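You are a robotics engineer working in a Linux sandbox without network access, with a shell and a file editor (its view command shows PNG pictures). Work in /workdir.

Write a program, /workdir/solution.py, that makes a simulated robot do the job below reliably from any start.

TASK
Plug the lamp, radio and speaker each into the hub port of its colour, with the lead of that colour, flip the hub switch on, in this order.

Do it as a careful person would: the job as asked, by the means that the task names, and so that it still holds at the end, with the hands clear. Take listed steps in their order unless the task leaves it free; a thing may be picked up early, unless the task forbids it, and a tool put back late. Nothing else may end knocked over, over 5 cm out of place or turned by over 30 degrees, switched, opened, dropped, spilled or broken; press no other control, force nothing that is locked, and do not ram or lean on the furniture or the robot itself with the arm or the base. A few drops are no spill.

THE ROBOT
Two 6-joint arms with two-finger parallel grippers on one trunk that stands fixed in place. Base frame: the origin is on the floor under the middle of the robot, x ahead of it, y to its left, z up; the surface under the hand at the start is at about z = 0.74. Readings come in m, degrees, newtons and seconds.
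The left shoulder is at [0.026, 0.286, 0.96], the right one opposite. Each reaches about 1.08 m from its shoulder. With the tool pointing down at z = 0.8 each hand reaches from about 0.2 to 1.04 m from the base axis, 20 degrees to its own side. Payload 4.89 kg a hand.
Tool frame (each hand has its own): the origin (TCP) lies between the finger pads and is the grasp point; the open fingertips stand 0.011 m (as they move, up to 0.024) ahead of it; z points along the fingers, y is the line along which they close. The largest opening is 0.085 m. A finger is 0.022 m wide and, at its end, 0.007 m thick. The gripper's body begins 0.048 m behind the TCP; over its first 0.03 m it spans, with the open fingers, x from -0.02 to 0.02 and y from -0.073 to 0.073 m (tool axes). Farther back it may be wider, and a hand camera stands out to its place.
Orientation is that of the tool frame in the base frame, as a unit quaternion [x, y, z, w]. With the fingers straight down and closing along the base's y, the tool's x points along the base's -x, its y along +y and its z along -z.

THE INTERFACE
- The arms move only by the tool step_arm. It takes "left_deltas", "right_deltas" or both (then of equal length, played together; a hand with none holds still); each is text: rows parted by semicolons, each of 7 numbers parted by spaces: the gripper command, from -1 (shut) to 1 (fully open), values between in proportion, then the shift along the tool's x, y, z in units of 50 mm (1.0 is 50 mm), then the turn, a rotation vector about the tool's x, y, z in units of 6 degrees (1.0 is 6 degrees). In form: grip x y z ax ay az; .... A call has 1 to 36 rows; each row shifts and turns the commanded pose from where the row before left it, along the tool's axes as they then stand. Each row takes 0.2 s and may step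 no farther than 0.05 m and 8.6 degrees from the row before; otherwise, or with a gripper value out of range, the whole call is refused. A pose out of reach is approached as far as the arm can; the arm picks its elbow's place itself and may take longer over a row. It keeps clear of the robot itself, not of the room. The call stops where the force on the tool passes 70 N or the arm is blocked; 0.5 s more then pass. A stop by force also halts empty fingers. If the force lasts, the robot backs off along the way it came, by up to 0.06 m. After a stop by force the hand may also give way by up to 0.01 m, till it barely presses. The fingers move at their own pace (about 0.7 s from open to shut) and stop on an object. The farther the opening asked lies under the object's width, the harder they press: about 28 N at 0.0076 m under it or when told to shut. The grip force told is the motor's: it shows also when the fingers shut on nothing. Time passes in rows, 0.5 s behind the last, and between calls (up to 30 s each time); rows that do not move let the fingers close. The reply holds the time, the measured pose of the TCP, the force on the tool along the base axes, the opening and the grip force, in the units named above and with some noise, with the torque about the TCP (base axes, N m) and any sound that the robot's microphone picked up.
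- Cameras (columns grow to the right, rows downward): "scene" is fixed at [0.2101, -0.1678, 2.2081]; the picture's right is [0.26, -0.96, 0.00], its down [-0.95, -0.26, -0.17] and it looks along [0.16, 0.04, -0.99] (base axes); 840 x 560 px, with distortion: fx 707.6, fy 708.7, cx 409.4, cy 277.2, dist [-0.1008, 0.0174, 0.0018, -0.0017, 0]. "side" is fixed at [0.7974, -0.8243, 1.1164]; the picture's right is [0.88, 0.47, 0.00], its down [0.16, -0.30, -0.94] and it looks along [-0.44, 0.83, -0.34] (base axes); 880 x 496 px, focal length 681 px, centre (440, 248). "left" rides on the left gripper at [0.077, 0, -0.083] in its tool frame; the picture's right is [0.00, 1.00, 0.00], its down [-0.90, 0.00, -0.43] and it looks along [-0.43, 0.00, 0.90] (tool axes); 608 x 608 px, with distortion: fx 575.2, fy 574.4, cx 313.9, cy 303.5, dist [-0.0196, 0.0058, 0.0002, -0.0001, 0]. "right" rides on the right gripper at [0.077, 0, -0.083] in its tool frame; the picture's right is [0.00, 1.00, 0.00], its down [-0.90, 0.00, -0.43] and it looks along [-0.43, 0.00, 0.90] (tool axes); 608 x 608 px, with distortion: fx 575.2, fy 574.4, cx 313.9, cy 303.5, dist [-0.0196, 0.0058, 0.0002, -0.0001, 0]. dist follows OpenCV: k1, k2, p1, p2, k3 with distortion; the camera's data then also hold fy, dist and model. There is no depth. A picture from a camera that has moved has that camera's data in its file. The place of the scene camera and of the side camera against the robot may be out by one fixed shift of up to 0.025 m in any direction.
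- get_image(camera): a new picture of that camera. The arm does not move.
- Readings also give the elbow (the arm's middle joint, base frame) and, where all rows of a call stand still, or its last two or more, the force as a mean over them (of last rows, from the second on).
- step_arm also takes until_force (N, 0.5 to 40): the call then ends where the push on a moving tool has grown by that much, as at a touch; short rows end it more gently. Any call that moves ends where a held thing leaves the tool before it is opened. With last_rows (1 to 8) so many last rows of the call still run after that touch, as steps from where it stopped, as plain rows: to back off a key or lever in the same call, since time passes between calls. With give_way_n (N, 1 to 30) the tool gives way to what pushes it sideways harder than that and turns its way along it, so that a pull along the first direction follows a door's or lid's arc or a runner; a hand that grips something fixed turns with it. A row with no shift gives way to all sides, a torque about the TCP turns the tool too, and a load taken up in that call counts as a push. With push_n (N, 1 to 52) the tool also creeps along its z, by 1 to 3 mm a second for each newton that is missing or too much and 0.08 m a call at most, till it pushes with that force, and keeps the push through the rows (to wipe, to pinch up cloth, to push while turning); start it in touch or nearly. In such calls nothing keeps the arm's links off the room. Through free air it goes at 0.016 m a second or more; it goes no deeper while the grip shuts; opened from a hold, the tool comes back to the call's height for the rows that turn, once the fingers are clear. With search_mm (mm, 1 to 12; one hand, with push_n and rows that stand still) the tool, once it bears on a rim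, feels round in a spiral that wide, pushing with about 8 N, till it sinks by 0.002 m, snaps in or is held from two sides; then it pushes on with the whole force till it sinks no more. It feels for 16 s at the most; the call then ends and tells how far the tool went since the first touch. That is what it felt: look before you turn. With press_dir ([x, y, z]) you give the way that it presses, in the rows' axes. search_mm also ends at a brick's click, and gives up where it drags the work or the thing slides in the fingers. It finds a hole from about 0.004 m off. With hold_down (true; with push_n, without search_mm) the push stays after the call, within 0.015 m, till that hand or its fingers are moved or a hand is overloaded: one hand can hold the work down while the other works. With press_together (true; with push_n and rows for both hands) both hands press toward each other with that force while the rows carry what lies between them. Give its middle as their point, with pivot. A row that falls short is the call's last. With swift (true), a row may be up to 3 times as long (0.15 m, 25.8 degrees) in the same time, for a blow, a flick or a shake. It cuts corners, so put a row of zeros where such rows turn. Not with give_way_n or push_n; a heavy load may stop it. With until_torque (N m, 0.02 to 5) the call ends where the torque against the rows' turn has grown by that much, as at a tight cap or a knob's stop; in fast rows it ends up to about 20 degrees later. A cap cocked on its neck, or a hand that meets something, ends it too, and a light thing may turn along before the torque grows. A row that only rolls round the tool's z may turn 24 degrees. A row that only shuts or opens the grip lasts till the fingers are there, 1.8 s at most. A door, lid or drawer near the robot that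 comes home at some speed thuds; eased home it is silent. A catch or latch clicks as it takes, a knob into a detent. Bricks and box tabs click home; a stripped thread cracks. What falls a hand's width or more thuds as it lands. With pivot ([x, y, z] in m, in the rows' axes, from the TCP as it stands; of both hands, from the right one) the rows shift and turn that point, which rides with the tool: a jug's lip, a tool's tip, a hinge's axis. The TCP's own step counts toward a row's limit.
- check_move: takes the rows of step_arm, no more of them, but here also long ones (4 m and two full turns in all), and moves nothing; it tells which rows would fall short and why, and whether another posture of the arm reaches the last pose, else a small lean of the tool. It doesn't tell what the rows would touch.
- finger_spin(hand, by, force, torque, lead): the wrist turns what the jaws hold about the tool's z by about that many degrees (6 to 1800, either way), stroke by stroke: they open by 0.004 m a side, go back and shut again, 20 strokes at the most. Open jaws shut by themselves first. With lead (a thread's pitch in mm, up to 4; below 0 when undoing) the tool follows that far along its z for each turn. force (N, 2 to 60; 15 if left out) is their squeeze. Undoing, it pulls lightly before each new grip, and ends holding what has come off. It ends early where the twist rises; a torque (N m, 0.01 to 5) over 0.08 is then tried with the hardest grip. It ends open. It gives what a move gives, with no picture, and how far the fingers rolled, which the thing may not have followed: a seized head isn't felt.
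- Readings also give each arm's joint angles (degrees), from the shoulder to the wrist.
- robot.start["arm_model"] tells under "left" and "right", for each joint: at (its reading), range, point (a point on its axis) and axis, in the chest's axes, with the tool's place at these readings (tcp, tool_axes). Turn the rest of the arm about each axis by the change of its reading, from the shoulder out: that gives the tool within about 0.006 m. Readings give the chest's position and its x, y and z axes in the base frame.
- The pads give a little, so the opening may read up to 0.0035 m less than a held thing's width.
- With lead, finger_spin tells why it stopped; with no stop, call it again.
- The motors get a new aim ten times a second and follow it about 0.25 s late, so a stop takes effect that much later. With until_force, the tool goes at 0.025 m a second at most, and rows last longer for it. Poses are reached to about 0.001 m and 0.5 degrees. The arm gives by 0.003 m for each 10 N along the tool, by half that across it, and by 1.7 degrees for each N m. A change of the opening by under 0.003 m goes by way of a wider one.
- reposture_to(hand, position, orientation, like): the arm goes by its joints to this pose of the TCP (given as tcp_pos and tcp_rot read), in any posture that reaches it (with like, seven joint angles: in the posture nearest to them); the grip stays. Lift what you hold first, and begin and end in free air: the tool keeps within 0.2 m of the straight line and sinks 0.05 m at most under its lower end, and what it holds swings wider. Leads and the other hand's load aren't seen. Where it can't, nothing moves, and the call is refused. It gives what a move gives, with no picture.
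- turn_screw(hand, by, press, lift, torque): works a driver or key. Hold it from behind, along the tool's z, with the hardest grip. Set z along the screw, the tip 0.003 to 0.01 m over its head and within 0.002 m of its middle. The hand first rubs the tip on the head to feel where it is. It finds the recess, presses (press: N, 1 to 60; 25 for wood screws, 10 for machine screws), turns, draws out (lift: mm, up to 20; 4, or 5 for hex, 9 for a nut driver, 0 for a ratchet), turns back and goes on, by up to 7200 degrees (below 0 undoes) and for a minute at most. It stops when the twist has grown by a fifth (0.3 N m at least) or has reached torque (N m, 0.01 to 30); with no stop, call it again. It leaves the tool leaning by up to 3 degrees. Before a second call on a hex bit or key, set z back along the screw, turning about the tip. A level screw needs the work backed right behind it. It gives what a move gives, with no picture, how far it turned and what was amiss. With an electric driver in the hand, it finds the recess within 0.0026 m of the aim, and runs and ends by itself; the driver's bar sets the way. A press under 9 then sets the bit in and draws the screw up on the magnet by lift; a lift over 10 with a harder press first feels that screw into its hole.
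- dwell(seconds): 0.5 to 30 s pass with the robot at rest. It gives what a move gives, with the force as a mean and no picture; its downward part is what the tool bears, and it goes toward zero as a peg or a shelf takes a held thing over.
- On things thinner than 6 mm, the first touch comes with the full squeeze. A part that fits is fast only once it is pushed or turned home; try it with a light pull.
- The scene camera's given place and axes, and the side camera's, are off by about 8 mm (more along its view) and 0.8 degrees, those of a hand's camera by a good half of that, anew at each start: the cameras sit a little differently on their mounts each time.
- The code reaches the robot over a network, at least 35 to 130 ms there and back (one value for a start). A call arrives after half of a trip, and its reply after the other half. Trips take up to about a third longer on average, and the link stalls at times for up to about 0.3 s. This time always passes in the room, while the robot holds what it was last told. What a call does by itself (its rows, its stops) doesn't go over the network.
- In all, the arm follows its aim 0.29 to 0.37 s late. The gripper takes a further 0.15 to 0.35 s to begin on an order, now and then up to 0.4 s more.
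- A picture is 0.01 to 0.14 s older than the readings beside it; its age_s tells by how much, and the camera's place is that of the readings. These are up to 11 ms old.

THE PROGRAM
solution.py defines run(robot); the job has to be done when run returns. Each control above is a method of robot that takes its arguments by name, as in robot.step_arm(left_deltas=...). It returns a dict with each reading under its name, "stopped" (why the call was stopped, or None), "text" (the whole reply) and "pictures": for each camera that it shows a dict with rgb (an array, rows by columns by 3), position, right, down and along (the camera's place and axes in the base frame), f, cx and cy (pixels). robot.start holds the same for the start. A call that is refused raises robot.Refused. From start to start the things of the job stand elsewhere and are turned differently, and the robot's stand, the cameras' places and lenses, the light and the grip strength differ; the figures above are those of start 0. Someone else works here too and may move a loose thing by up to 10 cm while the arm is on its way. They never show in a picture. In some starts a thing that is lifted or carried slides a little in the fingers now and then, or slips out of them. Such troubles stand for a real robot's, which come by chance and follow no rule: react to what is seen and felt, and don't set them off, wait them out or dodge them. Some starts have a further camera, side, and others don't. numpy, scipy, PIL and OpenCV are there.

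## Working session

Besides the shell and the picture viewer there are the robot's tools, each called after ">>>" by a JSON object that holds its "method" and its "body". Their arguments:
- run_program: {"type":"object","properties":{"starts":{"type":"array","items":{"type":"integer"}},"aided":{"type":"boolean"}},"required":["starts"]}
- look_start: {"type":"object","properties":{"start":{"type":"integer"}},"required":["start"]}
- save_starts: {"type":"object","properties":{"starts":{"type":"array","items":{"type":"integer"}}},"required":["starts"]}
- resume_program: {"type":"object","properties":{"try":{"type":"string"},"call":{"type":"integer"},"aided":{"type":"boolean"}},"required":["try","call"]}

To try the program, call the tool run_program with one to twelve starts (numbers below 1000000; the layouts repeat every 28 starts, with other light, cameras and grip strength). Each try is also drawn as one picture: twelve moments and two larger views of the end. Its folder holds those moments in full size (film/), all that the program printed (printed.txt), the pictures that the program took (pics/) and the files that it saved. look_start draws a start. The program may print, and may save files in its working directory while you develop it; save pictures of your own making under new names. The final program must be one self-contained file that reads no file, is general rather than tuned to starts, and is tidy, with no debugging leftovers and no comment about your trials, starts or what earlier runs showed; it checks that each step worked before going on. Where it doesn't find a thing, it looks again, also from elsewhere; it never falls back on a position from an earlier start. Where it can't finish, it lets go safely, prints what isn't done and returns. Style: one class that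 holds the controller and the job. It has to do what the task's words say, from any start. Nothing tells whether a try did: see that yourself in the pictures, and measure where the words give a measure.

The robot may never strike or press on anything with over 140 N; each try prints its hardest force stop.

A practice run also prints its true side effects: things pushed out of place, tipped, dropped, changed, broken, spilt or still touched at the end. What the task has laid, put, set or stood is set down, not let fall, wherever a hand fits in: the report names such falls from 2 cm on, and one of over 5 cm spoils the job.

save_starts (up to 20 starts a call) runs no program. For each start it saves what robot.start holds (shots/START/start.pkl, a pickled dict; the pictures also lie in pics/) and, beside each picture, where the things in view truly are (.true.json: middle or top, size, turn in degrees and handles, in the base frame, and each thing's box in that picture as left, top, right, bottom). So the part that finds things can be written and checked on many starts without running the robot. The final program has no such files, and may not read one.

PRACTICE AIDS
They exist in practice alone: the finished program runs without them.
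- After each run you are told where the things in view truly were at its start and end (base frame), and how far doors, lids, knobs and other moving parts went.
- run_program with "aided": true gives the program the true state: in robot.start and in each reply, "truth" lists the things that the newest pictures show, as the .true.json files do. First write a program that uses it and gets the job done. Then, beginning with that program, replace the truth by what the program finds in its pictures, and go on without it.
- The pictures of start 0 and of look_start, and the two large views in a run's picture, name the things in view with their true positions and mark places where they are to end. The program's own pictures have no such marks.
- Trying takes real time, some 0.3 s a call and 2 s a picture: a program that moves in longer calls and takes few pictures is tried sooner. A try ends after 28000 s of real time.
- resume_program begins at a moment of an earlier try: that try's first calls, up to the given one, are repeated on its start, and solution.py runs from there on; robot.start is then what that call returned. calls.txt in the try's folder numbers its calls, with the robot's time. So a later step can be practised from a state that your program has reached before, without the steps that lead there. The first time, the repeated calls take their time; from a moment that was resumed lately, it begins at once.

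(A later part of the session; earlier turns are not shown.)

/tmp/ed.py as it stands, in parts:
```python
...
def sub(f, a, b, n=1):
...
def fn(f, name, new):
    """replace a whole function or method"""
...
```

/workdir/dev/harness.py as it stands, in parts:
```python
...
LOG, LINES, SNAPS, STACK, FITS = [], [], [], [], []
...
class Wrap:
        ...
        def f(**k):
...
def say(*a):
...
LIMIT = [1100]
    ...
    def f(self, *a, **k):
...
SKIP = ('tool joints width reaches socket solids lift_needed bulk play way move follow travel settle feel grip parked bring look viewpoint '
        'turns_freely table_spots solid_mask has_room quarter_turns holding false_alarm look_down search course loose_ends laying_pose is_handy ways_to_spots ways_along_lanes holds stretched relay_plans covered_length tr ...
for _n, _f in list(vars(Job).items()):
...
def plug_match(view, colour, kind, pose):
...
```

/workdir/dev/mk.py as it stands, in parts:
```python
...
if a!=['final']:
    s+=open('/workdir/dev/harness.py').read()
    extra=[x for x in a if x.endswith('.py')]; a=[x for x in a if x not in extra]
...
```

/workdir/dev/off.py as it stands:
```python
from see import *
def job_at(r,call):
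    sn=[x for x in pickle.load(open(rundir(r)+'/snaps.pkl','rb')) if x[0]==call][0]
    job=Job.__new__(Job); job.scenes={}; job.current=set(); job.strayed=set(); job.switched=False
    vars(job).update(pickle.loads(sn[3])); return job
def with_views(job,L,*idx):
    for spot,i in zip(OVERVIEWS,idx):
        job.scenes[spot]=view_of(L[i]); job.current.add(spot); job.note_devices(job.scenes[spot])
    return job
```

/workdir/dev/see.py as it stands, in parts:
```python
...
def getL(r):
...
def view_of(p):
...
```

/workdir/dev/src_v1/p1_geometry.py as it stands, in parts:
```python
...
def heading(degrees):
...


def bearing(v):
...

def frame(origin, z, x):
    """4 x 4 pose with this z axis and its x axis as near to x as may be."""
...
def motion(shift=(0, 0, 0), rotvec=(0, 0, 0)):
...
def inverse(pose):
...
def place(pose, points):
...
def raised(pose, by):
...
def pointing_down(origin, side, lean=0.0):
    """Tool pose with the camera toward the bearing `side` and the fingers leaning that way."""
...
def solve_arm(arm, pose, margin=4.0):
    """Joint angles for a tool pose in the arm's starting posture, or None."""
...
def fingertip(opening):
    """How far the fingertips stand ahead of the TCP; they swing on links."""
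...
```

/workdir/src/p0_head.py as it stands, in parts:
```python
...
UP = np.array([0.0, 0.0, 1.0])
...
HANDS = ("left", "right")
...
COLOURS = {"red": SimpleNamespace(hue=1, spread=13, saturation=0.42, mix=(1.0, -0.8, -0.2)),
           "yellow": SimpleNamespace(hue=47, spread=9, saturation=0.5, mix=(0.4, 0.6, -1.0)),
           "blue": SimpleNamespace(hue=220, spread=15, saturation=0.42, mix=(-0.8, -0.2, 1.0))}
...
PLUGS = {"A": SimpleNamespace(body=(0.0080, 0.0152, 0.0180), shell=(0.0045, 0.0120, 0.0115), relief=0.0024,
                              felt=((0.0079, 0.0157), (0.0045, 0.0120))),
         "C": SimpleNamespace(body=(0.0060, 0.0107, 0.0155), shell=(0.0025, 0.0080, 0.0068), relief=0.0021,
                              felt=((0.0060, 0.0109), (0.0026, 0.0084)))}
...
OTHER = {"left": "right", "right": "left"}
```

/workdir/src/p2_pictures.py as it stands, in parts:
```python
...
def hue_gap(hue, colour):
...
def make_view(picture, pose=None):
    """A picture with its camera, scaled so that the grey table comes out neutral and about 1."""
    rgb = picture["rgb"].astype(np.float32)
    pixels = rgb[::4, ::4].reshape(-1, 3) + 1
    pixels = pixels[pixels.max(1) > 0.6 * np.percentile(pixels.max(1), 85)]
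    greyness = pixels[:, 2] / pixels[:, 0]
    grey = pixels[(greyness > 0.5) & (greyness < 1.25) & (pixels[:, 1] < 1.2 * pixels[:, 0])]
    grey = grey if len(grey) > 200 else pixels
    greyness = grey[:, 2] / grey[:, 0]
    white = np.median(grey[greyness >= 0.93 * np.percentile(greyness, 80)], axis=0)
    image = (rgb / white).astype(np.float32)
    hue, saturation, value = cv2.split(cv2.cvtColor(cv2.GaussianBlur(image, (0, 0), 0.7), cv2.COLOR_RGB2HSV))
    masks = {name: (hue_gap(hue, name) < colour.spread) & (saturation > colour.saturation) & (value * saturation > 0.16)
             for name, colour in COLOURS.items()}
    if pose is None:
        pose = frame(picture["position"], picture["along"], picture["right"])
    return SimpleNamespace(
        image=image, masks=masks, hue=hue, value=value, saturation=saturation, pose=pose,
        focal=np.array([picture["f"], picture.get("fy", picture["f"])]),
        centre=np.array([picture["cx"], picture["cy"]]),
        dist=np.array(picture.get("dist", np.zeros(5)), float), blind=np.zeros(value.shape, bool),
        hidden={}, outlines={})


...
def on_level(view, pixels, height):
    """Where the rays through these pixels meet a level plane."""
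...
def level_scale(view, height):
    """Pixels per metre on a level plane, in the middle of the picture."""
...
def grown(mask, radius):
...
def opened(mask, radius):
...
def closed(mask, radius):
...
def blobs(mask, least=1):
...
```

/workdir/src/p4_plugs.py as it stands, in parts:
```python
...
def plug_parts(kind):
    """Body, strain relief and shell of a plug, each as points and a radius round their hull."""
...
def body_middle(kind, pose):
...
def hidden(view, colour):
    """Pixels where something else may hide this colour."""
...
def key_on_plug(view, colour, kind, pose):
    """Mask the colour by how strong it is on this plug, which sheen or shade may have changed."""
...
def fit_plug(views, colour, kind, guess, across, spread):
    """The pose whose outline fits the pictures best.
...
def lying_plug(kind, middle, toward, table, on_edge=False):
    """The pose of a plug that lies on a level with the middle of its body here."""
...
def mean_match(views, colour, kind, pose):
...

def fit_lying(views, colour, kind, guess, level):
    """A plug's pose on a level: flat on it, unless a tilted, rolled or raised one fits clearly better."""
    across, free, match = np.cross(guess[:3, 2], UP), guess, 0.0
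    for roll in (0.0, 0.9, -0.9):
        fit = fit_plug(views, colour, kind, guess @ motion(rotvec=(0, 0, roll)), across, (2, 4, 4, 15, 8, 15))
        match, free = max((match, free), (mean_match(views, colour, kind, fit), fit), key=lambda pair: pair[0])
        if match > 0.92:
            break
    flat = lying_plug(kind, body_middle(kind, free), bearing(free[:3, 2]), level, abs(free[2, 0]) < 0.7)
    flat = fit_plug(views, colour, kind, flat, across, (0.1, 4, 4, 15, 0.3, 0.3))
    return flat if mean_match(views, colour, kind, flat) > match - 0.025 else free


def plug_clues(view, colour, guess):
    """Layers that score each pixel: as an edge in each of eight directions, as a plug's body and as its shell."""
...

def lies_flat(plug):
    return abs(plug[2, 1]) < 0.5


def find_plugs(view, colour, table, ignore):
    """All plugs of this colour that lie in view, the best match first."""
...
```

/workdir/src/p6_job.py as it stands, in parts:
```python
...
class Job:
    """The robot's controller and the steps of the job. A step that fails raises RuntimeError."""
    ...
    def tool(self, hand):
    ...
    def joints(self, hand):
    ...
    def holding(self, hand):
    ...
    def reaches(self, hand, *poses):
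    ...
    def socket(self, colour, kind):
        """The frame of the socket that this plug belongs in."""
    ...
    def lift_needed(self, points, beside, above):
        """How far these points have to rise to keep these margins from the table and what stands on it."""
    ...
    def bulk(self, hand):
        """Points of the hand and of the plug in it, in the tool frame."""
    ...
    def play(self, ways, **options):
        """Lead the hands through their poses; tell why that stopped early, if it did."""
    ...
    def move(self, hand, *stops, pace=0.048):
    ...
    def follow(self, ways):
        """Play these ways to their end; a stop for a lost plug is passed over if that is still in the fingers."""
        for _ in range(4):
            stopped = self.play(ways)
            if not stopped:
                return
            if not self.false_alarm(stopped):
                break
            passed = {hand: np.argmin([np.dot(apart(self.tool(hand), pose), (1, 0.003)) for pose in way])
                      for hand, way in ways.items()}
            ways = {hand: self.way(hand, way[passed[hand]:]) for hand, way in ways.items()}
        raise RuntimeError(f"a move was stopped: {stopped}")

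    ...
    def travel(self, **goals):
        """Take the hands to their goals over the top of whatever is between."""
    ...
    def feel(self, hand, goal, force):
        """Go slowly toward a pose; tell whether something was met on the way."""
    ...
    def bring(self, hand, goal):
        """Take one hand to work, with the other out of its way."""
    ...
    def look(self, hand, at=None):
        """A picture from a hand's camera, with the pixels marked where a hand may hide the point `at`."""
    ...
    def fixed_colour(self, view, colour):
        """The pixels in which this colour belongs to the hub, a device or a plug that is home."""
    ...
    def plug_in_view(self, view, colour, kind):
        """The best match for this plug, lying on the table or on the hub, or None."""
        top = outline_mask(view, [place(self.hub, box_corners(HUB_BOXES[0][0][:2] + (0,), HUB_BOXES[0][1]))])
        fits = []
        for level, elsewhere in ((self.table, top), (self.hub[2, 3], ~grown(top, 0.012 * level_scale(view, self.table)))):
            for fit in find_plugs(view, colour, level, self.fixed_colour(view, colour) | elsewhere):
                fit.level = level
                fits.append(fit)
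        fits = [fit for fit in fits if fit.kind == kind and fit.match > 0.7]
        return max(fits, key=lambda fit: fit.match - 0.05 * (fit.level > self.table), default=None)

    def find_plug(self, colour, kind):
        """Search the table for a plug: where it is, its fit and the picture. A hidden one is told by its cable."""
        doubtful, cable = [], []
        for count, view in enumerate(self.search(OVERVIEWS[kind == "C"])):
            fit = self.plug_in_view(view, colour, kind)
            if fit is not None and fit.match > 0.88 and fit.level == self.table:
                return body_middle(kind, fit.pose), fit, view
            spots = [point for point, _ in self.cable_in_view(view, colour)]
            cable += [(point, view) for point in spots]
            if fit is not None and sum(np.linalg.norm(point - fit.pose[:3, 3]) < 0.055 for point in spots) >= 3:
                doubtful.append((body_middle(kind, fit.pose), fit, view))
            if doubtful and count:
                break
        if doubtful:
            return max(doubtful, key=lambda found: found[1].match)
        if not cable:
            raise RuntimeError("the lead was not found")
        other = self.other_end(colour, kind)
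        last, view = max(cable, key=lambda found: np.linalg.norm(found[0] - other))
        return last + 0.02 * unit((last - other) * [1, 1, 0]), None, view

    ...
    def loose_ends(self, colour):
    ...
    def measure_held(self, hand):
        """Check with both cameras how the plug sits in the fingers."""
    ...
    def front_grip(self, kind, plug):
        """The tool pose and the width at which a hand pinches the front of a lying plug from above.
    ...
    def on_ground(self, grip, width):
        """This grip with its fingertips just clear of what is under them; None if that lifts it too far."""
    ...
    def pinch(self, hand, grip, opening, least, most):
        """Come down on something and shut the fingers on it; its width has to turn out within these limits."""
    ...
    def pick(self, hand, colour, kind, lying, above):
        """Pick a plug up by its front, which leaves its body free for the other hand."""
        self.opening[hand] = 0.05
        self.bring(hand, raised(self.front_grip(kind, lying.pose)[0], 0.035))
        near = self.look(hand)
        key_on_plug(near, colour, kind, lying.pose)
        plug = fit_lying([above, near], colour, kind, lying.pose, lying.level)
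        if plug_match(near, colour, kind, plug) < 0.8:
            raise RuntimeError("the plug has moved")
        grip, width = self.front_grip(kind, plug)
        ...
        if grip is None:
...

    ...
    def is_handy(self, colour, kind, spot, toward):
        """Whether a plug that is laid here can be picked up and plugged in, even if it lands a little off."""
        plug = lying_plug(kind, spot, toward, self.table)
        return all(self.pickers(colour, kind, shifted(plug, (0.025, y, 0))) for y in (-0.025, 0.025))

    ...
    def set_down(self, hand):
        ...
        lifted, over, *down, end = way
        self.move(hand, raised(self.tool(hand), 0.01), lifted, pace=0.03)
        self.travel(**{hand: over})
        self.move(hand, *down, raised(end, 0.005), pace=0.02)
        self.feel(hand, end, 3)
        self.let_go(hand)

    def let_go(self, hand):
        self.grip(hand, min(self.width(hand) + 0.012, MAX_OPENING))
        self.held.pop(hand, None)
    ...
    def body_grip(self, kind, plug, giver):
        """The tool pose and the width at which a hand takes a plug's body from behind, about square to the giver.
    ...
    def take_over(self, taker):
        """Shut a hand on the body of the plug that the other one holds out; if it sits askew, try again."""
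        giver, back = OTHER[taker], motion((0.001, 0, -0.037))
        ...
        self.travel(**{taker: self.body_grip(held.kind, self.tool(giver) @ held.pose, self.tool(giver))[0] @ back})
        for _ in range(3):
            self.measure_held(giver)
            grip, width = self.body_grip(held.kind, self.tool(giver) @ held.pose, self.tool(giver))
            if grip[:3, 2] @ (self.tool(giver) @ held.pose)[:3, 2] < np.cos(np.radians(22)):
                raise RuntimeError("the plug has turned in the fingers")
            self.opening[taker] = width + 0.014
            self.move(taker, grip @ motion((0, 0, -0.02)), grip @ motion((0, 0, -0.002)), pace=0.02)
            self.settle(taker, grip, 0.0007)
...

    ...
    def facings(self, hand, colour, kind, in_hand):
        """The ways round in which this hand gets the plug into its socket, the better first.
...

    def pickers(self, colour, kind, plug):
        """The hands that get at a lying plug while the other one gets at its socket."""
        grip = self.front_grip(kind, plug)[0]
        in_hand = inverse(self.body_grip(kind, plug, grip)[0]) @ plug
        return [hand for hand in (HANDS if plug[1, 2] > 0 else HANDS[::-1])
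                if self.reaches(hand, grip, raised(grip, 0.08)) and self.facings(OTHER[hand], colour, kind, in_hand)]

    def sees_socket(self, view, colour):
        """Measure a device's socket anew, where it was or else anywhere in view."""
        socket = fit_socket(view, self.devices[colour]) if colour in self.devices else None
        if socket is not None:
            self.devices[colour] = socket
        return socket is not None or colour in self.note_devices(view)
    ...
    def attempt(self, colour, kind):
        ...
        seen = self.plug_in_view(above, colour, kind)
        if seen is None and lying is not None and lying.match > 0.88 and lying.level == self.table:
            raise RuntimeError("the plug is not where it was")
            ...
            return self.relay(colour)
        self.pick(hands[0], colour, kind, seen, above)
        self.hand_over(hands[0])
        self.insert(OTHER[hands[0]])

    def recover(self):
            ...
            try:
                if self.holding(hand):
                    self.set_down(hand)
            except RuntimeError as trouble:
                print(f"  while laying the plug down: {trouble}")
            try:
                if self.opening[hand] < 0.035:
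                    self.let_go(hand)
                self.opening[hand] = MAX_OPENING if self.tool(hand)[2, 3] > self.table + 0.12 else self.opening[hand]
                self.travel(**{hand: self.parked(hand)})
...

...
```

View /workdir/v/a.png

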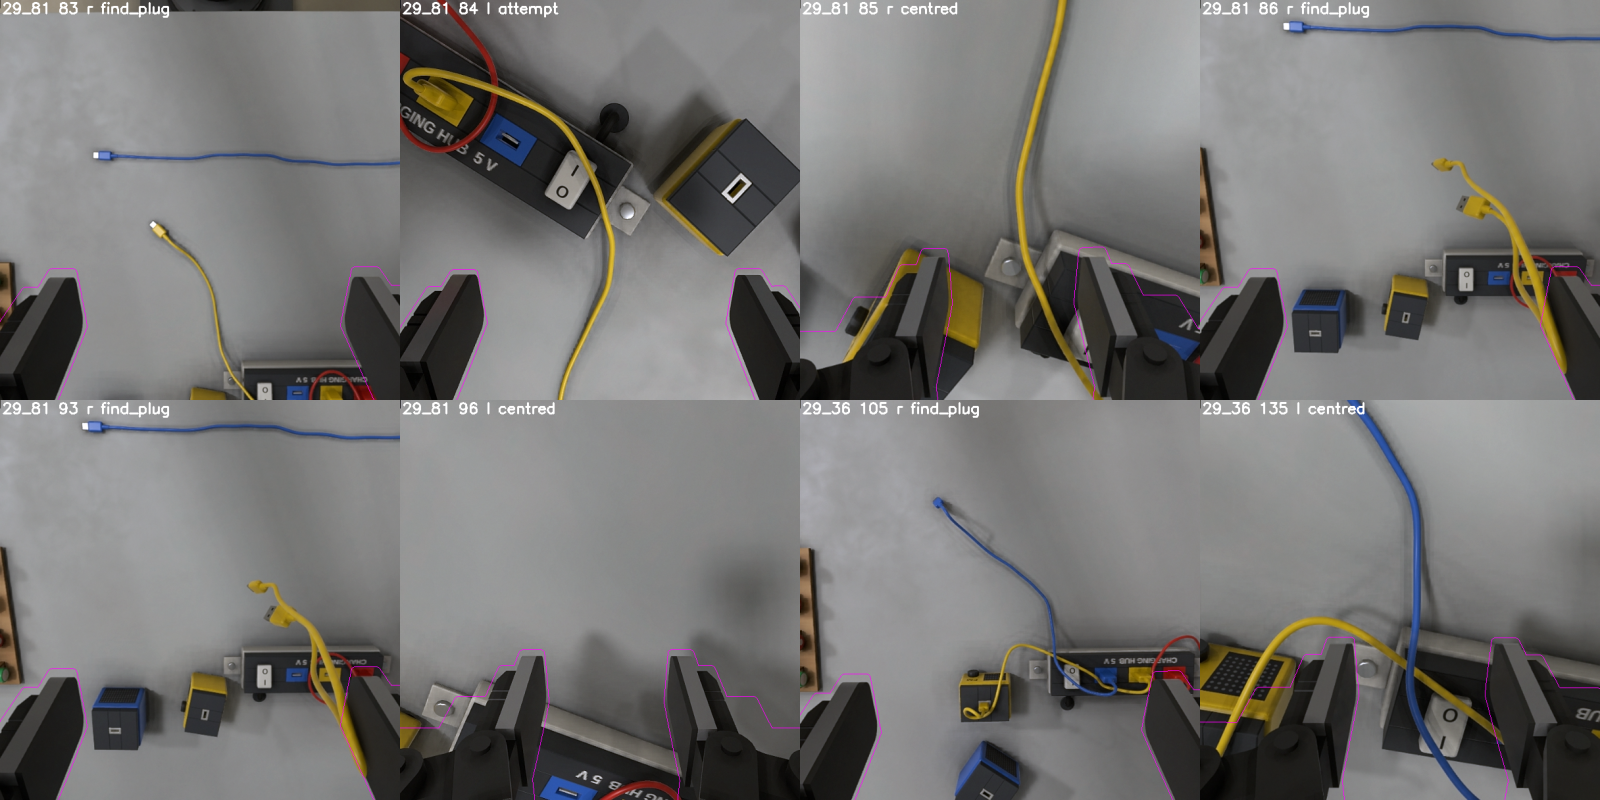

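```bash
cd /workdir && cp -r src dev/src_v2 && cat dev/ed.py && cat > dev/e5.py <<'E'
from ed import *
sub('p2_pictures.py','''    masks = {name: (hue_gap(hue, name) < colour.spread) & (saturation > colour.saturation) & (value * saturation > 0.16)
             for name, colour in COLOURS.items()}
''','''    chroma = value * saturation
    masks = {name: (hue_gap(hue, name) < colour.spread) & (chroma > np.where(saturation > colour.saturation, 0.16, 0.55))
             for name, colour in COLOURS.items()}
''')
fn('p4_plugs.py','lying_plug','''def lying_plug(kind, middle, toward, level, on_edge=False, dip=0.0):
    """The pose of a plug on a level, with the middle of its body over this spot. With a dip it stands on its nose."""
    along = heading(toward) * np.cos(dip) - UP * np.sin(dip)
    pose = frame(middle + along * PLUGS[kind].body[2] / 2, along, heading(toward + 90) if on_edge else UP)
    return raised(pose, level - min(place(pose, points)[:, 2].min() - radius for points, radius in plug_parts(kind)))
''')
fn('p4_plugs.py','fit_lying','''def fit_lying(views, colour, kind, guess, level):
    """A plug's pose on a level: flat on it, unless a tilted, rolled or raised one fits clearly better."""
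    across, free, match = np.cross(guess[:3, 2], UP), guess, 0.0
    starts = [guess @ motion(rotvec=(0, 0, roll)) for roll in (0.0, 0.9, -0.9)]
    starts += [lying_plug(kind, body_middle(kind, guess), bearing(guess[:3, 2]), level, dip=dip) for dip in (0.0, 0.9)]
    for start in starts:
        fit = fit_plug(views, colour, kind, start, across, (2, 4, 4, 15, 8, 15))
        match, free = max((match, free), (mean_match(views, colour, kind, fit), fit), key=lambda pair: pair[0])
        if match > 0.94:
            break
    flat = lying_plug(kind, body_middle(kind, free), bearing(free[:3, 2]), level, not lies_flat(free, 0.7))
    flat = fit_plug(views, colour, kind, flat, across, (0.1, 4, 4, 15, 0.3, 0.3))
    return flat if mean_match(views, colour, kind, flat) > match - 0.025 else free
''')
sub('p4_plugs.py','''def lies_flat(plug):
    return abs(plug[2, 1]) < 0.5
''','''def lies_flat(plug, within=0.5):
    return abs(plug[2, 1]) < within
''')
fn('p4_plugs.py','find_plugs','''def find_plugs(view, colour, kinds, level, ignore):
    """All plugs of this colour and these kinds that lie in view on a level."""
    scale = level_scale(view, level)
    mask = view.masks[colour] & ~ignore
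    mask = closed(mask, max(1, 0.0008 * scale)) | closed(mask, 0.003 * scale) & hidden(view, colour) & ~view.blind
    for blob in blobs(opened(mask, 0.0026 * scale), 10):
        pixels = np.argwhere(blob)[:, ::-1]
        size = cv2.minAreaRect(on_level(view, pixels, level + 0.004)[:, :2].astype(np.float32))[1]
        if min(size) > 0.028 or not 0.008 < max(size) < 0.07 or pixels.min() < 1 or pixels.max() > len(mask) - 2:
            continue
        depth = cv2.distanceTransform(blob.astype(np.uint8), cv2.DIST_L2, 3)[blob]
        core = pixels[depth > 0.8 * depth.max()].mean(0)
        tails = sorted(blobs(mask & grown(blob, 0.006 * scale) & ~grown(blob, 0.0015 * scale), 4), key=np.sum)[-3:]
        guesses = []
        for tail, kind, (on_edge, dip) in product(tails, kinds, ((False, 0.0), (True, 0.0), (False, 0.9))):
            middle = on_level(view, [core], level + 0.004 + 0.011 * dip)[0]
            behind = on_level(view, [np.argwhere(tail).mean(0)[::-1]], level + 0.004 + 0.023 * dip)[0]
            pose = lying_plug(kind, middle, bearing(middle - behind), level, on_edge, dip)
            guesses.append(SimpleNamespace(kind=kind, pose=pose, level=level, match=plug_match(view, colour, kind, pose)))
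        fits = [guess for guess in sorted(guesses, key=lambda guess: -guess.match)[:4] if guess.match > 0.55]
        for fit in fits:
            fit.pose = fit_plug([view], colour, fit.kind, fit.pose, np.cross(fit.pose[:3, 2], UP), (1, 4, 4, 15, 4, 8))
            fit.match = plug_match(view, colour, fit.kind, fit.pose) - 0.03 * np.hypot(*fit.pose[2, 1:3])
        if fits:
            yield max(fits, key=lambda fit: fit.match)
''')
sub('p6_job.py','''        fits = []
        for level, elsewhere in ((self.table, top), (self.hub[2, 3], ~grown(top, 0.012 * level_scale(view, self.table)))):
            for fit in find_plugs(view, colour, level, self.fixed_colour(view, colour) | elsewhere):
                fit.level = level
                fits.append(fit)
        fits = [fit for fit in fits if fit.kind == kind and fit.match > 0.7]
        return max(fits, key=lambda fit: fit.match - 0.05 * (fit.level > self.table), default=None)
''','''        beside = ~grown(top, 0.012 * level_scale(view, self.table))
        fixed, kinds = self.fixed_colour(view, colour), self.loose_ends(colour)
        fits = [fit for level, elsewhere in ((self.table, top), (self.hub[2, 3], beside))
                for fit in find_plugs(view, colour, kinds, level, fixed | elsewhere) if fit.kind == kind and fit.match > 0.7]
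        return max(fits, key=self.credit, default=None)

    def credit(self, fit):
        """How far a match can be trusted; the bends of cables over the hub may look like plugs."""
        return fit.match - 0.15 * (fit.level > self.table)
''')
sub('p6_job.py','return max(doubtful, key=lambda found: found[1].match)','return max(doubtful, key=lambda found: self.credit(found[1]))')
sub('p6_job.py','if fit is not None and fit.match > 0.88 and fit.level == self.table:','if fit is not None and self.credit(fit) > 0.88:')
sub('p6_job.py','if seen is None and lying is not None and lying.match > 0.88 and lying.level == self.table:','if seen is None and lying is not None and self.credit(lying) > 0.88:')
sub('harness.py' if 0 else 'p6_job.py','''    def pickers(self, colour, kind, plug):
        """The hands that get at a lying plug while the other one gets at its socket."""
        grip = self.front_grip(kind, plug)[0]
        in_hand = inverse(self.body_grip(kind, plug, grip)[0]) @ plug
        return [hand for hand in (HANDS if plug[1, 2] > 0 else HANDS[::-1])
                if self.reaches(hand, grip, raised(grip, 0.08)) and self.facings(OTHER[hand], colour, kind, in_hand)]
''','''    def pickers(self, colour, kind, plug):
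        """The hands that get at a lying plug while the other one gets at its socket, if may be with reach to spare."""
        grip = self.front_grip(kind, plug)[0]
        in_hand = inverse(self.body_grip(kind, plug, grip)[0]) @ plug

        def serves(hand, leans):
            return all(self.facings(OTHER[hand], colour, kind, motion(rotvec=(0, by, 0)) @ in_hand) for by in leans)

        hands = [hand for hand in (HANDS if plug[1, 2] > 0 else HANDS[::-1])
                 if self.reaches(hand, grip, raised(grip, 0.08)) and serves(hand, [0])]
        return sorted(hands, key=lambda hand: not serves(hand, (-0.15, -0.07, 0.07, 0.15)))
''')
E
cd dev && python3 e5.py && sed -i "s/'turns_freely table_spots/'credit turns_freely table_spots/" harness.py && cat > t30.py <<'E'
from off import *
L=getL('29_36'); job=job_at('29_36',369)
def sh(p): return '%s b%.0f dip%.0f roll%.0f'%(np.round(body_middle('C',p)*1e3,1),bearing(p[:3,2]),-np.degrees(np.arcsin(p[2,2])),np.degrees(np.arcsin(p[2,1])))
for i in (76,84,85,91,92,95,96,97,101,102,103,105,108,110,114,118,121,123,125,129,132,134):
    t0=time.time(); v=view_of(L[i]); f=job.plug_in_view(v,'blue','C'); t=L[i]['truth'].get('blue lead usb-c plug')
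    print(i,L[i]['tag'],f and sh(f.pose),f and '%.2f'%f.match,'| true b%.0f dip%.0f'%(t['yaw']-90,90-t['tilt']),'%.1fs'%(time.time()-t0))
    if L[i]['tag']=='attempt' and L[i+1]['tag']=='pick':
        near=view_of(L[i+1]); key_on_plug(near,'blue','C',f.pose); p=fit_lying([v,near],'blue','C',f.pose,f.level); print('    both',sh(p),'%.2f'%plug_match(near,'blue','C',p),'%.1fs'%(time.time()-t0))
L=getL('29_81'); job=job_at('29_81',231)
for i in (62,63,64,65,67,68,72,74,78,80,82,83,84):
    v=view_of(L[i]); f=job.plug_in_view(v,'yellow','C'); print(i,L[i]['tag'],f and sh(f.pose),f and '%.2f'%f.match)
E
python3 t30.py
```

```text
import re
def sub(f, a, b, n=1):
    s = open('/workdir/src/' + f).read()
    assert s.count(a) >= 1 and (n == 0 or s.count(a) == n), (f, s.count(a), a)
    open('/workdir/src/' + f, 'w').write(s.replace(a, b))
def fn(f, name, new):
    """replace a whole function or method"""
    s = open('/workdir/src/' + f).read()
    m = re.search(r'^( *)def %s\(' % name, s, re.M); assert m, name
    ind = m.group(1)
    e = re.compile(r'^ {0,%d}(?=\S)' % len(ind), re.M).search(s, s.index('\n', m.end()) + 1)
    end = e.start() if e else len(s)
    gap = s[m.start():end]; gap = gap[len(gap.rstrip('\n')):]
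    open('/workdir/src/' + f, 'w').write(s[:m.start()] + (new.strip('\n') + gap if new.strip() else '') + s[end:])
76 attempt [480.4 -47.4 742.4] b-126 dip0 roll-0 0.99 | true b-126 dip0 0.4s
    both [480.6 -47.3 742.6] b-125 dip-0 roll0 0.94 0.9s
84 find_plug [ 492.2 -108.9  742.5] b-125 dip0 roll1 0.98 | true b-125 dip14 0.4s
85 attempt [ 493.4 -110.   742.3] b-125 dip-0 roll-0 0.99 | true b-125 dip14 0.4s
    both [ 493.5 -110.   744.1] b-125 dip11 roll2 0.98 0.8s
91 find_plug [ 493.9 -112.4  750.3] b-140 dip52 roll-1 0.98 | true b-140 dip53 0.7s
92 find_plug [ 493.8 -112.9  751.2] b-141 dip52 roll-1 0.97 | true b-140 dip53 0.3s
95 find_plug [ 489.8 -114.7  750.4] b-140 dip52 roll-1 0.96 | true b-140 dip53 0.6s
96 find_plug [ 490.  -114.5  751.2] b-141 dip52 roll-2 0.97 | true b-140 dip53 0.3s
97 attempt [ 491.1 -115.1  751.1] b-141 dip54 roll0 0.97 | true b-140 dip53 0.5s
    both [ 491.1 -115.2  752.3] b-140 dip55 roll1 1.00 0.9s
101 find_plug [ 492.3 -111.8  750.4] b-136 dip52 roll-1 0.95 | true b-137 dip56 1.0s
102 find_plug [ 492.7 -111.4  751.1] b-140 dip52 roll-1 0.96 | true b-137 dip56 0.4s
103 attempt [ 493.  -111.6  750.9] b-136 dip56 roll-0 0.97 | true b-137 dip56 0.5s
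    both [ 493.1 -111.7  752.5] b-137 dip57 roll1 0.99 1.0s
105 find_plug [ 491.6 -111.3  750.4] b-137 dip52 roll-0 0.95 | true b-136 dip56 1.0s
108 find_plug [ 487.5 -115.1  751.3] b-131 dip52 roll-0 0.90 | true b-131 dip59 0.7s
110 attempt [ 488.9 -115.7  751. ] b-130 dip58 roll-1 0.97 | true b-131 dip59 0.5s
    both [ 488.8 -115.7  753. ] b-130 dip61 roll-1 0.99 1.0s
114 attempt [ 488.7 -115.7  751. ] b-131 dip58 roll1 0.96 | true b-131 dip59 0.5s
    both [ 488.3 -115.6  753.4] b-131 dip60 roll-0 0.99 0.9s
118 find_plug [ 493.9 -112.9  752. ] b-135 dip53 roll-1 0.85 | true b-133 dip65 0.4s
121 find_plug [ 494.  -113.3  752. ] b-136 dip53 roll-1 0.84 | true b-133 dip65 0.4s
123 attempt [ 494.1 -114.1  751.1] b-133 dip61 roll1 0.96 | true b-133 dip65 0.5s
125 find_plug [ 493.8 -113.   751.9] b-136 dip53 roll-0 0.85 | true b-133 dip65 1.1s
129 find_plug [ 493.6 -114.   751.8] b-136 dip54 roll0 0.86 | true b-133 dip65 1.1s
132 find_plug [ 494.6 -112.8  752. ] b-135 dip53 roll-1 0.85 | true b-133 dip65 1.3s
134 attempt None None | true b-133 dip65 0.1s
62 find_plug [605.1 -88.8 743.1] b-111 dip0 roll-2 0.99
63 find_plug [604.8 -89.6 743.1] b-112 dip0 roll-1 0.99
64 attempt [605.5 -88.9 743. ] b-111 dip-0 roll-0 0.99
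65 find_plug [604.8 -88.3 743.1] b-112 dip0 roll-2 0.98
67 attempt [606.  -88.7 743. ] b-111 dip0 roll0 0.99
68 find_plug [605.2 -89.3 743.1] b-111 dip0 roll-2 0.99
72 attempt [599.3 -86.4 743. ] b-124 dip0 roll0 0.98
74 attempt [599.5 -85.9 743. ] b-124 dip-0 roll-1 0.98
78 attempt [600.6 -85.  743. ] b-128 dip-0 roll-3 0.98
80 attempt [600.6 -85.4 743. ] b-128 dip-0 roll0 0.97
82 find_plug [602.7 -85.2 743.1] b-133 dip0 roll-1 1.00
83 find_plug [603.4 -86.  743.1] b-135 dip-0 roll-1 0.99
84 attempt None None
```

```bash
cd /workdir && cat > dev/e6.py <<'E'
from ed import *
sub('p4_plugs.py','''or not 0.008 < max(size) < 0.07 or pixels.min() < 1 or pixels.max() > len(mask) - 2:''','''or not 0.008 < max(size) < 0.07 or blob.sum() > blob[1:-1, 1:-1].sum():''')
sub('p6_job.py','''        if grip is None or abs(plug[2, 2]) > 0.4 or \\
''','''        if grip is None or plug[2, 2] > 0.4 or \\
''')
fn('p6_job.py','pick','''
    def look_closer(self, hand, colour, kind, lying, above):
        """A lying plug's pose, from the picture from above and one more from just over it."""
        self.opening[hand] = 0.05
        self.bring(hand, raised(self.front_grip(kind, lying.pose)[0], 0.035))
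        near = self.look(hand)
        key_on_plug(near, colour, kind, lying.pose)
        plug = fit_lying([above, near], colour, kind, lying.pose, lying.level)
        if plug_match(near, colour, kind, plug) < 0.8:
            raise RuntimeError("the plug has moved")
        return plug

    def smooth_down(self, hand, kind, plug):
        """Press flat the kink that stands a plug on its nose."""
        size, toward = PLUGS[kind], bearing(plug[:3, 2])
        spot = place(plug, (0, 0, size.shell[2])) - heading(toward) * (size.shell[2] + size.body[2] + 0.004)
        spot[2] = place(plug, plug_parts(kind)[2][0])[:, 2].min() + 0.004 + fingertip(0)
        presses = [self.on_ground(pointing_down(spot, toward + side), 0) for side in (90, -90, 0)]
        presses = [press for press in presses if press is not None and self.reaches(hand, press, raised(press, 0.06))]
        if not presses:
            raise RuntimeError("the plug stands on its nose")
        press = min(presses[:2], key=lambda press: abs(solve_arm(self.arms[hand], press)[5] - self.joints(hand)[5]))
        self.current.clear()
        self.opening[hand] = 0.0
        self.move(hand, raised(self.tool(hand), 0.02), raised(press, 0.055))
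        self.feel(hand, press, 3)
        self.move(hand, raised(press, 0.055), pace=0.02)

    def pick(self, hand, colour, kind, plug):
        """Pick a plug up by its front, which leaves its body free for the other hand."""
        grip, width = self.front_grip(kind, plug)
        grip = self.on_ground(grip, width)
        if grip is None:
            raise RuntimeError("there is no room for the fingers")
        least, most = (width, width) if lies_flat(plug) else PLUGS[kind].body[:2]
        self.pinch(hand, grip, width + 0.009, least - 0.002, most + 0.0025)
        self.held[hand] = SimpleNamespace(colour=colour, kind=kind, side=0, lean=0, trail=0.0, width=self.width(hand),
                                          pose=inverse(self.tool(hand)) @ plug)
''')
sub('p6_job.py','''        self.pick(hands[0], colour, kind, seen, above)
''','''        plug = self.look_closer(hands[0], colour, kind, seen, above)
        if plug[2, 2] < -0.35:
            return self.smooth_down(hands[0], kind, plug)
        self.pick(hands[0], colour, kind, plug)
''')
sub('p6_job.py','''if it sits askew, try again."""''','''if it is askew, try with a roll."""''')
sub('p6_job.py','''        for _ in range(3):
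            self.measure_held(giver)
''','''        for roll in np.radians((0, 14, -14, 0)):
            self.measure_held(giver)
''')
sub('p6_job.py','''            self.opening[taker] = width + 0.014
''','''            self.opening[taker], grip = width + 0.014, grip @ motion(rotvec=(0, 0, roll))
''')
sub('p6_job.py','''        self.move(hand, raised(self.tool(hand), 0.01), lifted, pace=0.03)
        self.travel(**{hand: over})
        self.move(hand, *down, raised(end, 0.005), pace=0.02)
''','''        self.move(hand, raised(self.tool(hand), 0.01), lifted, pace=0.03)
        if held.trail and len(self.loose_ends(held.colour)) == 1:
            if self.feel(hand, raised(over, max(lifted[2, 3] - over[2, 3], 0)), 3):
                self.move(hand, lifted, raised(start, 0.01), pace=0.02)
                raise RuntimeError("the lead has come taut")
        self.travel(**{hand: over})
        self.move(hand, *down, raised(end, 0.005), pace=0.02)
''') if 0 else None
E
cd dev && python3 e6.py && cat > x_fail.py <<'E'
LIMIT[0] = 1700
_aim0 = Job.aim; _failed = set()
def _aim3(self, hand, facing):
    o = _aim0(self, hand, facing); key = (self.held[hand].colour, self.held[hand].kind)
    if key not in _failed:
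        _failed.add(key); raise RuntimeError('forced failure')
    return o
Job.aim = _aim3
E
cat >> harness.py <<'E'
_lc = Job.look_closer
def _lc2(self, hand, colour, kind, *a):
    o = _lc(self, hand, colour, kind, *a); t = LOG[-1]['truth'].get(f'{colour} lead usb-{kind.lower()} plug')
    say('lies dip %.0f roll %.0f' % (-np.degrees(np.arcsin(o[2, 2])), np.degrees(np.arcsin(o[2, 1]))), t and 'true %.0f' % (90 - t['tilt']))
    return o
Job.look_closer = _lc2
E
sed -i "s/'credit turns_freely/'look_closer credit turns_freely/" harness.py; cd .. && python3 dev/mk.py dev/x_fail.py && python3 dev/lint.py | tail -3
```

```text
unused []
lines 1935 long [272, 530, 733, 956, 994, 1039, 1112, 1155, 1236, 1461, 1489, 1546, 1580, 1927]
```

```bash
cd /workdir && cat > dev/e6.py <<'E'
from ed import *
sub('p6_job.py','''        """Play these ways to their end; a stop for a lost plug is passed over if that is still in the fingers."""
        for _ in range(4):
            stopped = self.play(ways)
''','''        """Play these ways to their end; a stop for a lost plug is passed over if that is still in the fingers."""
        may_come_taut = any(held.trail and len(self.loose_ends(held.colour)) == 1 for held in self.held.values())
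        for _ in range(4):
            stopped = self.play(ways, until_force=4) if may_come_taut else self.play(ways)
''')
sub('p6_job.py','''            try:
                if self.opening[hand] < 0.035:
''','''            try:
                if self.holding(hand):
                    tool = self.tool(hand)
                    self.feel(hand, raised(tool, self.lift_needed(place(tool, self.bulk(hand)), 0.005, 0.002)), 3)
                if self.opening[hand] < 0.035:
''')
E
cd dev && python3 e6.py && cd .. && python3 dev/mk.py dev/x_fail.py
```

```text
(no output)
```

>>> {"method": "run_program", "body": {"starts": [36,81,15,16], "aided": true}}

```text
start 36: the program ran to its end; ended at 1491 s after 713 calls; force stops 0; side effects: ch radio tipped; picture: runs/030_start36/film.png
truly, at the start (base frame, m): short red lead middle [0.623, -0.042, 0.743]; red lead usb-a plug middle [0.621, 0.153, 0.744], turned -169.0 degrees; red lead usb-c plug middle [0.605, -0.233, 0.743], turned -7.0 degrees; short yellow lead middle [0.595, 0.086, 0.742]; yellow lead usb-a plug middle [0.566, 0.274, 0.744], turned -168.0 degrees; yellow lead usb-c plug middle [0.681, -0.074, 0.744], turned 35.0 degrees; short blue lead middle [0.66, 0.042, 0.742]; blue lead usb-a plug middle [0.649, 0.237, 0.744], turned -177.0 degrees; blue lead usb-c plug middle [0.667, -0.15, 0.743], turned -2.0 degrees; hub switch middle [0.695, 0.04, 0.772], turned to -12.0 degrees (shut -12.0, open 12.0); red lamp middle [0.753, 0.253, 0.77], turned -74.0 degrees; yellow radio middle [0.716, -0.06, 0.766], turned -90.0 degrees; green cell middle [0.653, -0.31, 0.761], turned 90.0 degrees; green cell middle [0.608, -0.31, 0.761], turned 90.0 degrees; green cell middle [0.698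, -0.31, 0.761], turned -90.0 degrees; green cell middle [0.563, -0.31, 0.761], turned -90.0 degrees
truly, at the end (base frame, m): short red lead middle [0.69, 0.205, 0.784]; red lead usb-a plug middle [0.695, 0.16, 0.777], turned -90.0 degrees; red lead usb-c plug middle [0.755, 0.254, 0.807], turned 108.0 degrees; short yellow lead middle [0.645, 0.04, 0.762]; yellow lead usb-a plug middle [0.695, 0.12, 0.777], turned -90.0 degrees; yellow lead usb-c plug middle [0.621, -0.05, 0.758], turned 80.0 degrees; short blue lead middle [0.739, 0.014, 0.793]; blue lead usb-a plug middle [0.695, 0.08, 0.777], turned -90.0 degrees; blue lead usb-c plug middle [0.822, -0.059, 0.805], turned -125.0 degrees; hub switch middle [0.695, 0.04, 0.772], turned to 12.0 degrees (shut -12.0, open 12.0); green cell middle [0.563, -0.31, 0.761], turned -90.0 degrees; battery case middle [0.595, -0.52, 0.751], turned -90.0 degrees; green cell middle [0.608, -0.31, 0.761], turned 90.0 degrees; cell rest middle [0.63, -0.31, 0.75], turned -90.0 degrees; green cell middle [0.653, -0.31, 0.761], turned 90.0 degrees; orange case lid middle [0.72, -0.52, 0.748], turned -90.0 degrees
truly, parts that move: hub switch turns from -12 (shut) to 12 (open) degrees: -12 at the start, -12 to 12 on the way, 12 at the end
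red USB-A plug: forced failure
red USB-C plug: forced failure
red USB-C plug: the plug has slid too far in the fingers
yellow USB-A plug: forced failure
yellow USB-A plug: the fingers met something on the way down
yellow USB-C plug: forced failure
blue USB-A plug: forced failure
blue USB-C plug: forced failure
blue USB-C plug: there is no room for the fingers

start 81: the program ran to its end; ended at 1246 s after 579 calls; force stops 0; side effects: none; picture: runs/030_start81/film.png
truly, at the start (base frame, m): short red lead middle [0.682, -0.038, 0.742]; red lead usb-a plug middle [0.664, 0.156, 0.744], turned -175.0 degrees; red lead usb-c plug middle [0.7, -0.23, 0.743], turned 5.0 degrees; short yellow lead middle [0.749, 0.006, 0.742]; yellow lead usb-a plug middle [0.76, 0.202, 0.744], turned 177.0 degrees; yellow lead usb-c plug middle [0.738, -0.185, 0.743], turned -3.0 degrees; short blue lead middle [0.622, 0.042, 0.742]; blue lead usb-a plug middle [0.643, 0.237, 0.744], turned 174.0 degrees; blue lead usb-c plug middle [0.602, -0.149, 0.743], turned -6.0 degrees; hub switch middle [0.795, 0.04, 0.772], turned to -12.0 degrees (shut -12.0, open 12.0); green cell middle [0.663, -0.31, 0.761], turned -90.0 degrees; green cell middle [0.708, -0.31, 0.761], turned 90.0 degrees; cell rest middle [0.73, -0.31, 0.75], turned -90.0 degrees; green cell middle [0.753, -0.31, 0.761], turned 90.0 degrees; green cell middle [0.798, -0.31, 0.761], turned -90.0 degrees; red lamp middle [0.864, 0.216, 0.77], turned -118.0 degrees
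truly, at the end (base frame, m): short red lead middle [0.723, -0.068, 0.746]; red lead usb-a plug middle [0.738, -0.157, 0.746], turned 98.0 degrees; red lead usb-c plug middle [0.689, -0.087, 0.746], turned 107.0 degrees; short yellow lead middle [0.596, 0.021, 0.742]; yellow lead usb-a plug middle [0.596, 0.217, 0.745], turned 180.0 degrees; yellow lead usb-c plug middle [0.596, -0.171, 0.744], turned -1.0 degrees; short blue lead middle [0.521, 0.042, 0.742]; blue lead usb-a plug middle [0.519, 0.236, 0.745], turned -179.0 degrees; blue lead usb-c plug middle [0.523, -0.15, 0.743], turned 0.0 degrees; hub switch middle [0.795, 0.04, 0.772], turned to -12.0 degrees (shut -12.0, open 12.0); green cell middle [0.663, -0.31, 0.761], turned -90.0 degrees; battery case middle [0.695, -0.52, 0.751], turned -90.0 degrees; green cell middle [0.708, -0.31, 0.761], turned 90.0 degrees
truly, parts that move: hub switch turns from -12 (shut) to 12 (open) degrees: -12 at the start, -12 to -12 on the way, -12 at the end
red USB-A plug: forced failure
  while laying the plug down: there is no place to lay the lead
red USB-A plug: the plug is not seen in the fingers
red USB-C plug: forced failure
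red USB-C plug: the fingers did not shut on it
red USB-C plug: the fingers did not shut on it
red USB-C plug: the fingers did not shut on it
red USB-C plug: a move was stopped: stopped in row 2 (left hand): the force on the tool changed by as much as was asked; the commanded pose now lies on the row's line, as far along as the tool got
  while laying the plug down: a move was stopped: stopped in row 2 (left hand): the force on the tool changed by as much as was asked; the commanded pose now lies on the row's line, as far along as the tool got
red USB-C plug: a move was stopped: stopped in row 2 (left hand): the force on the tool changed by as much as was asked; the commanded pose now lies on the row's line, as far along as the tool got
  while laying the plug down: a move was stopped: stopped in row 2 (left hand): the force on the tool changed by as much as was asked; the commanded pose now lies on the row's line, as far along as the tool got
red USB-C plug: a move was stopped: stopped in row 2 (left hand): the force on the tool changed by as much as was asked; the commanded pose now lies on the row's line, as far along as the tool got
  while laying the plug down: a move was stopped: stopped in row 2 (left hand): the force on the tool changed by as much as was asked; the commanded pose now lies on the row's line, as far along as the tool got
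red USB-C plug: the fingers did not shut on it
red USB-C plug: the fingers did not shut on it
red USB-C plug: the fingers did not shut on it
red USB-C plug: the fingers met something on the way down
red USB-C plug: the fingers did not shut on it
giving up: the red USB-C plug could not be plugged in
not done: the red lead is not plugged into the lamp
not done: the yellow lead is not plugged into the hub
not done: the yellow lead is not plugged into the radio
not done: the blue lead is not plugged into the hub
not done: the blue lead is not plugged into the speaker
not done: the hub is not switched on

start 15: the program ran to its end; ended at 1697 s after 854 calls; force stops 0; side effects: none; picture: runs/030_start15/film.png
truly, at the start (base frame, m): short red lead middle [0.518, -0.054, 0.742]; red lead usb-a plug middle [0.546, 0.14, 0.744], turned 172.0 degrees; red lead usb-c plug middle [0.491, -0.244, 0.743], turned -8.0 degrees; short yellow lead middle [0.56, 0.055, 0.742]; yellow lead usb-a plug middle [0.575, 0.25, 0.744], turned 176.0 degrees; yellow lead usb-c plug middle [0.545, -0.137, 0.743], turned -4.0 degrees; short blue lead middle [0.582, -0.021, 0.742]; blue lead usb-a plug middle [0.598, 0.174, 0.744], turned 175.0 degrees; blue lead usb-c plug middle [0.565, -0.212, 0.743], turned -5.0 degrees; hub switch middle [0.645, -0.01, 0.772], turned to -12.0 degrees (shut -12.0, open 12.0); green cell middle [0.513, -0.36, 0.761], turned -90.0 degrees; green cell middle [0.558, -0.36, 0.761], turned 90.0 degrees; red lamp middle [0.706, 0.095, 0.77], turned -116.0 degrees; green cell middle [0.603, -0.36, 0.761], turned 90.0 degrees; cell rest middle [0.58, -0.36, 0.75], turned -90.0 degrees; green cell middle [0.648, -0.36, 0.761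], turned -90.0 degrees
truly, at the end (base frame, m): short red lead middle [0.654, 0.102, 0.796]; red lead usb-a plug middle [0.645, 0.11, 0.777], turned -90.0 degrees; red lead usb-c plug middle [0.709, 0.093, 0.808], turned 66.0 degrees; short yellow lead middle [0.62, -0.01, 0.78]; yellow lead usb-a plug middle [0.645, 0.07, 0.777], turned -90.0 degrees; yellow lead usb-c plug middle [0.633, -0.118, 0.8], turned -91.0 degrees; short blue lead middle [0.67, -0.04, 0.796]; blue lead usb-a plug middle [0.645, 0.03, 0.777], turned -90.0 degrees; blue lead usb-c plug middle [0.725, -0.088, 0.805], turned 127.0 degrees; hub switch middle [0.645, -0.01, 0.772], turned to 12.0 degrees (shut -12.0, open 12.0); green cell middle [0.513, -0.36, 0.761], turned -90.0 degrees; green cell middle [0.558, -0.36, 0.761], turned 90.0 degrees; battery case middle [0.545, -0.57, 0.751], turned -90.0 degrees; green cell middle [0.603, -0.36, 0.761], turned 90.0 degrees; cell rest middle [0.58, -0.36, 0.75], turned -90.0 degrees; green cell middle [0.648, -0.36, 0.761], turned -90.0 degrees
truly, parts that move: hub switch turns from -12 (shut) to 12 (open) degrees: -12 at the start, -12 to 12 on the way, 12 at the end
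red USB-A plug: a move was stopped: stopped in row 2 (right hand): the held thing left the tool; the commanded pose is now the measured one
red USB-A plug: forced failure
  while laying the plug down: there is no place to lay the lead
red USB-A plug: the fingers did not shut on it
red USB-A plug: the fingers did not shut on it
red USB-A plug: the fingers did not shut on it
red USB-A plug: the fingers did not shut on it
red USB-A plug: the fingers did not shut on it
red USB-C plug: forced failure
yellow USB-A plug: the fingers did not shut on it
yellow USB-A plug: forced failure
yellow USB-C plug: forced failure
blue USB-A plug: forced failure
blue USB-C plug: forced failure

start 16: the program ran to its end; ended at 1702 s after 808 calls; force stops 0; side effects: ch lamp tipped; ch blue a is still touched; picture: runs/030_start16/film.png
truly, at the start (base frame, m): short red lead middle [0.634, 0.002, 0.743]; red lead usb-a plug middle [0.662, 0.194, 0.744], turned 173.0 degrees; red lead usb-c plug middle [0.578, -0.18, 0.743], turned -17.0 degrees; short yellow lead middle [0.615, 0.013, 0.742]; yellow lead usb-a plug middle [0.599, 0.207, 0.744], turned -178.0 degrees; yellow lead usb-c plug middle [0.627, -0.177, 0.743], turned 1.0 degrees; short blue lead middle [0.494, 0.016, 0.742]; blue lead usb-a plug middle [0.531, 0.208, 0.744], turned 169.0 degrees; blue lead usb-c plug middle [0.457, -0.172, 0.743], turned -11.0 degrees; hub switch middle [0.695, 0.04, 0.772], turned to -12.0 degrees (shut -12.0, open 12.0); green cell middle [0.608, -0.31, 0.761], turned 90.0 degrees; green cell middle [0.653, -0.31, 0.761], turned 90.0 degrees; green cell middle [0.563, -0.31, 0.761], turned -90.0 degrees; green cell middle [0.698, -0.31, 0.761], turned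 -90.0 degrees; cell rest middle [0.63, -0.31, 0.75], turned -90.0 degrees; yellow radio middle [0.676, -0.069, 0.766], turned -79.0 degrees
truly, at the end (base frame, m): short red lead middle [0.679, 0.096, 0.775]; red lead usb-a plug middle [0.695, 0.16, 0.777], turned -92.0 degrees; red lead usb-c plug middle [0.754, 0.09, 0.766], turned 175.0 degrees; short yellow lead middle [0.676, 0.028, 0.79]; yellow lead usb-a plug middle [0.695, 0.12, 0.777], turned -91.0 degrees; yellow lead usb-c plug middle [0.679, -0.069, 0.799], turned -81.0 degrees; short blue lead middle [0.501, 0.081, 0.784]; blue lead usb-a plug middle [0.574, 0.188, 0.85], turned 144.0 degrees; blue lead usb-c plug middle [0.431, -0.081, 0.745], turned -15.0 degrees; hub switch middle [0.695, 0.04, 0.772], turned to -12.0 degrees (shut -12.0, open 12.0); red lamp middle [0.759, 0.127, 0.766], turned 63.0 degrees; yellow radio middle [0.677, -0.069, 0.766], turned -79.0 degrees; blue speaker middle [0.775, -0.059, 0.769], turned -116.0 degrees
truly, parts that move: hub switch turns from -12 (shut) to 12 (open) degrees: -12 at the start, -12 to -12 on the way, -12 at the end
red USB-A plug: forced failure
red USB-A plug: the plug is not seen in the fingers
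red USB-C plug: forced failure
yellow USB-A plug: forced failure
yellow USB-C plug: forced failure
yellow USB-C plug: the plug has turned in the fingers
yellow USB-C plug: the plug has turned in the fingers
blue USB-A plug: the fingers did not shut on it
blue USB-A plug: the plug has turned in the fingers
blue USB-A plug: forced failure
```

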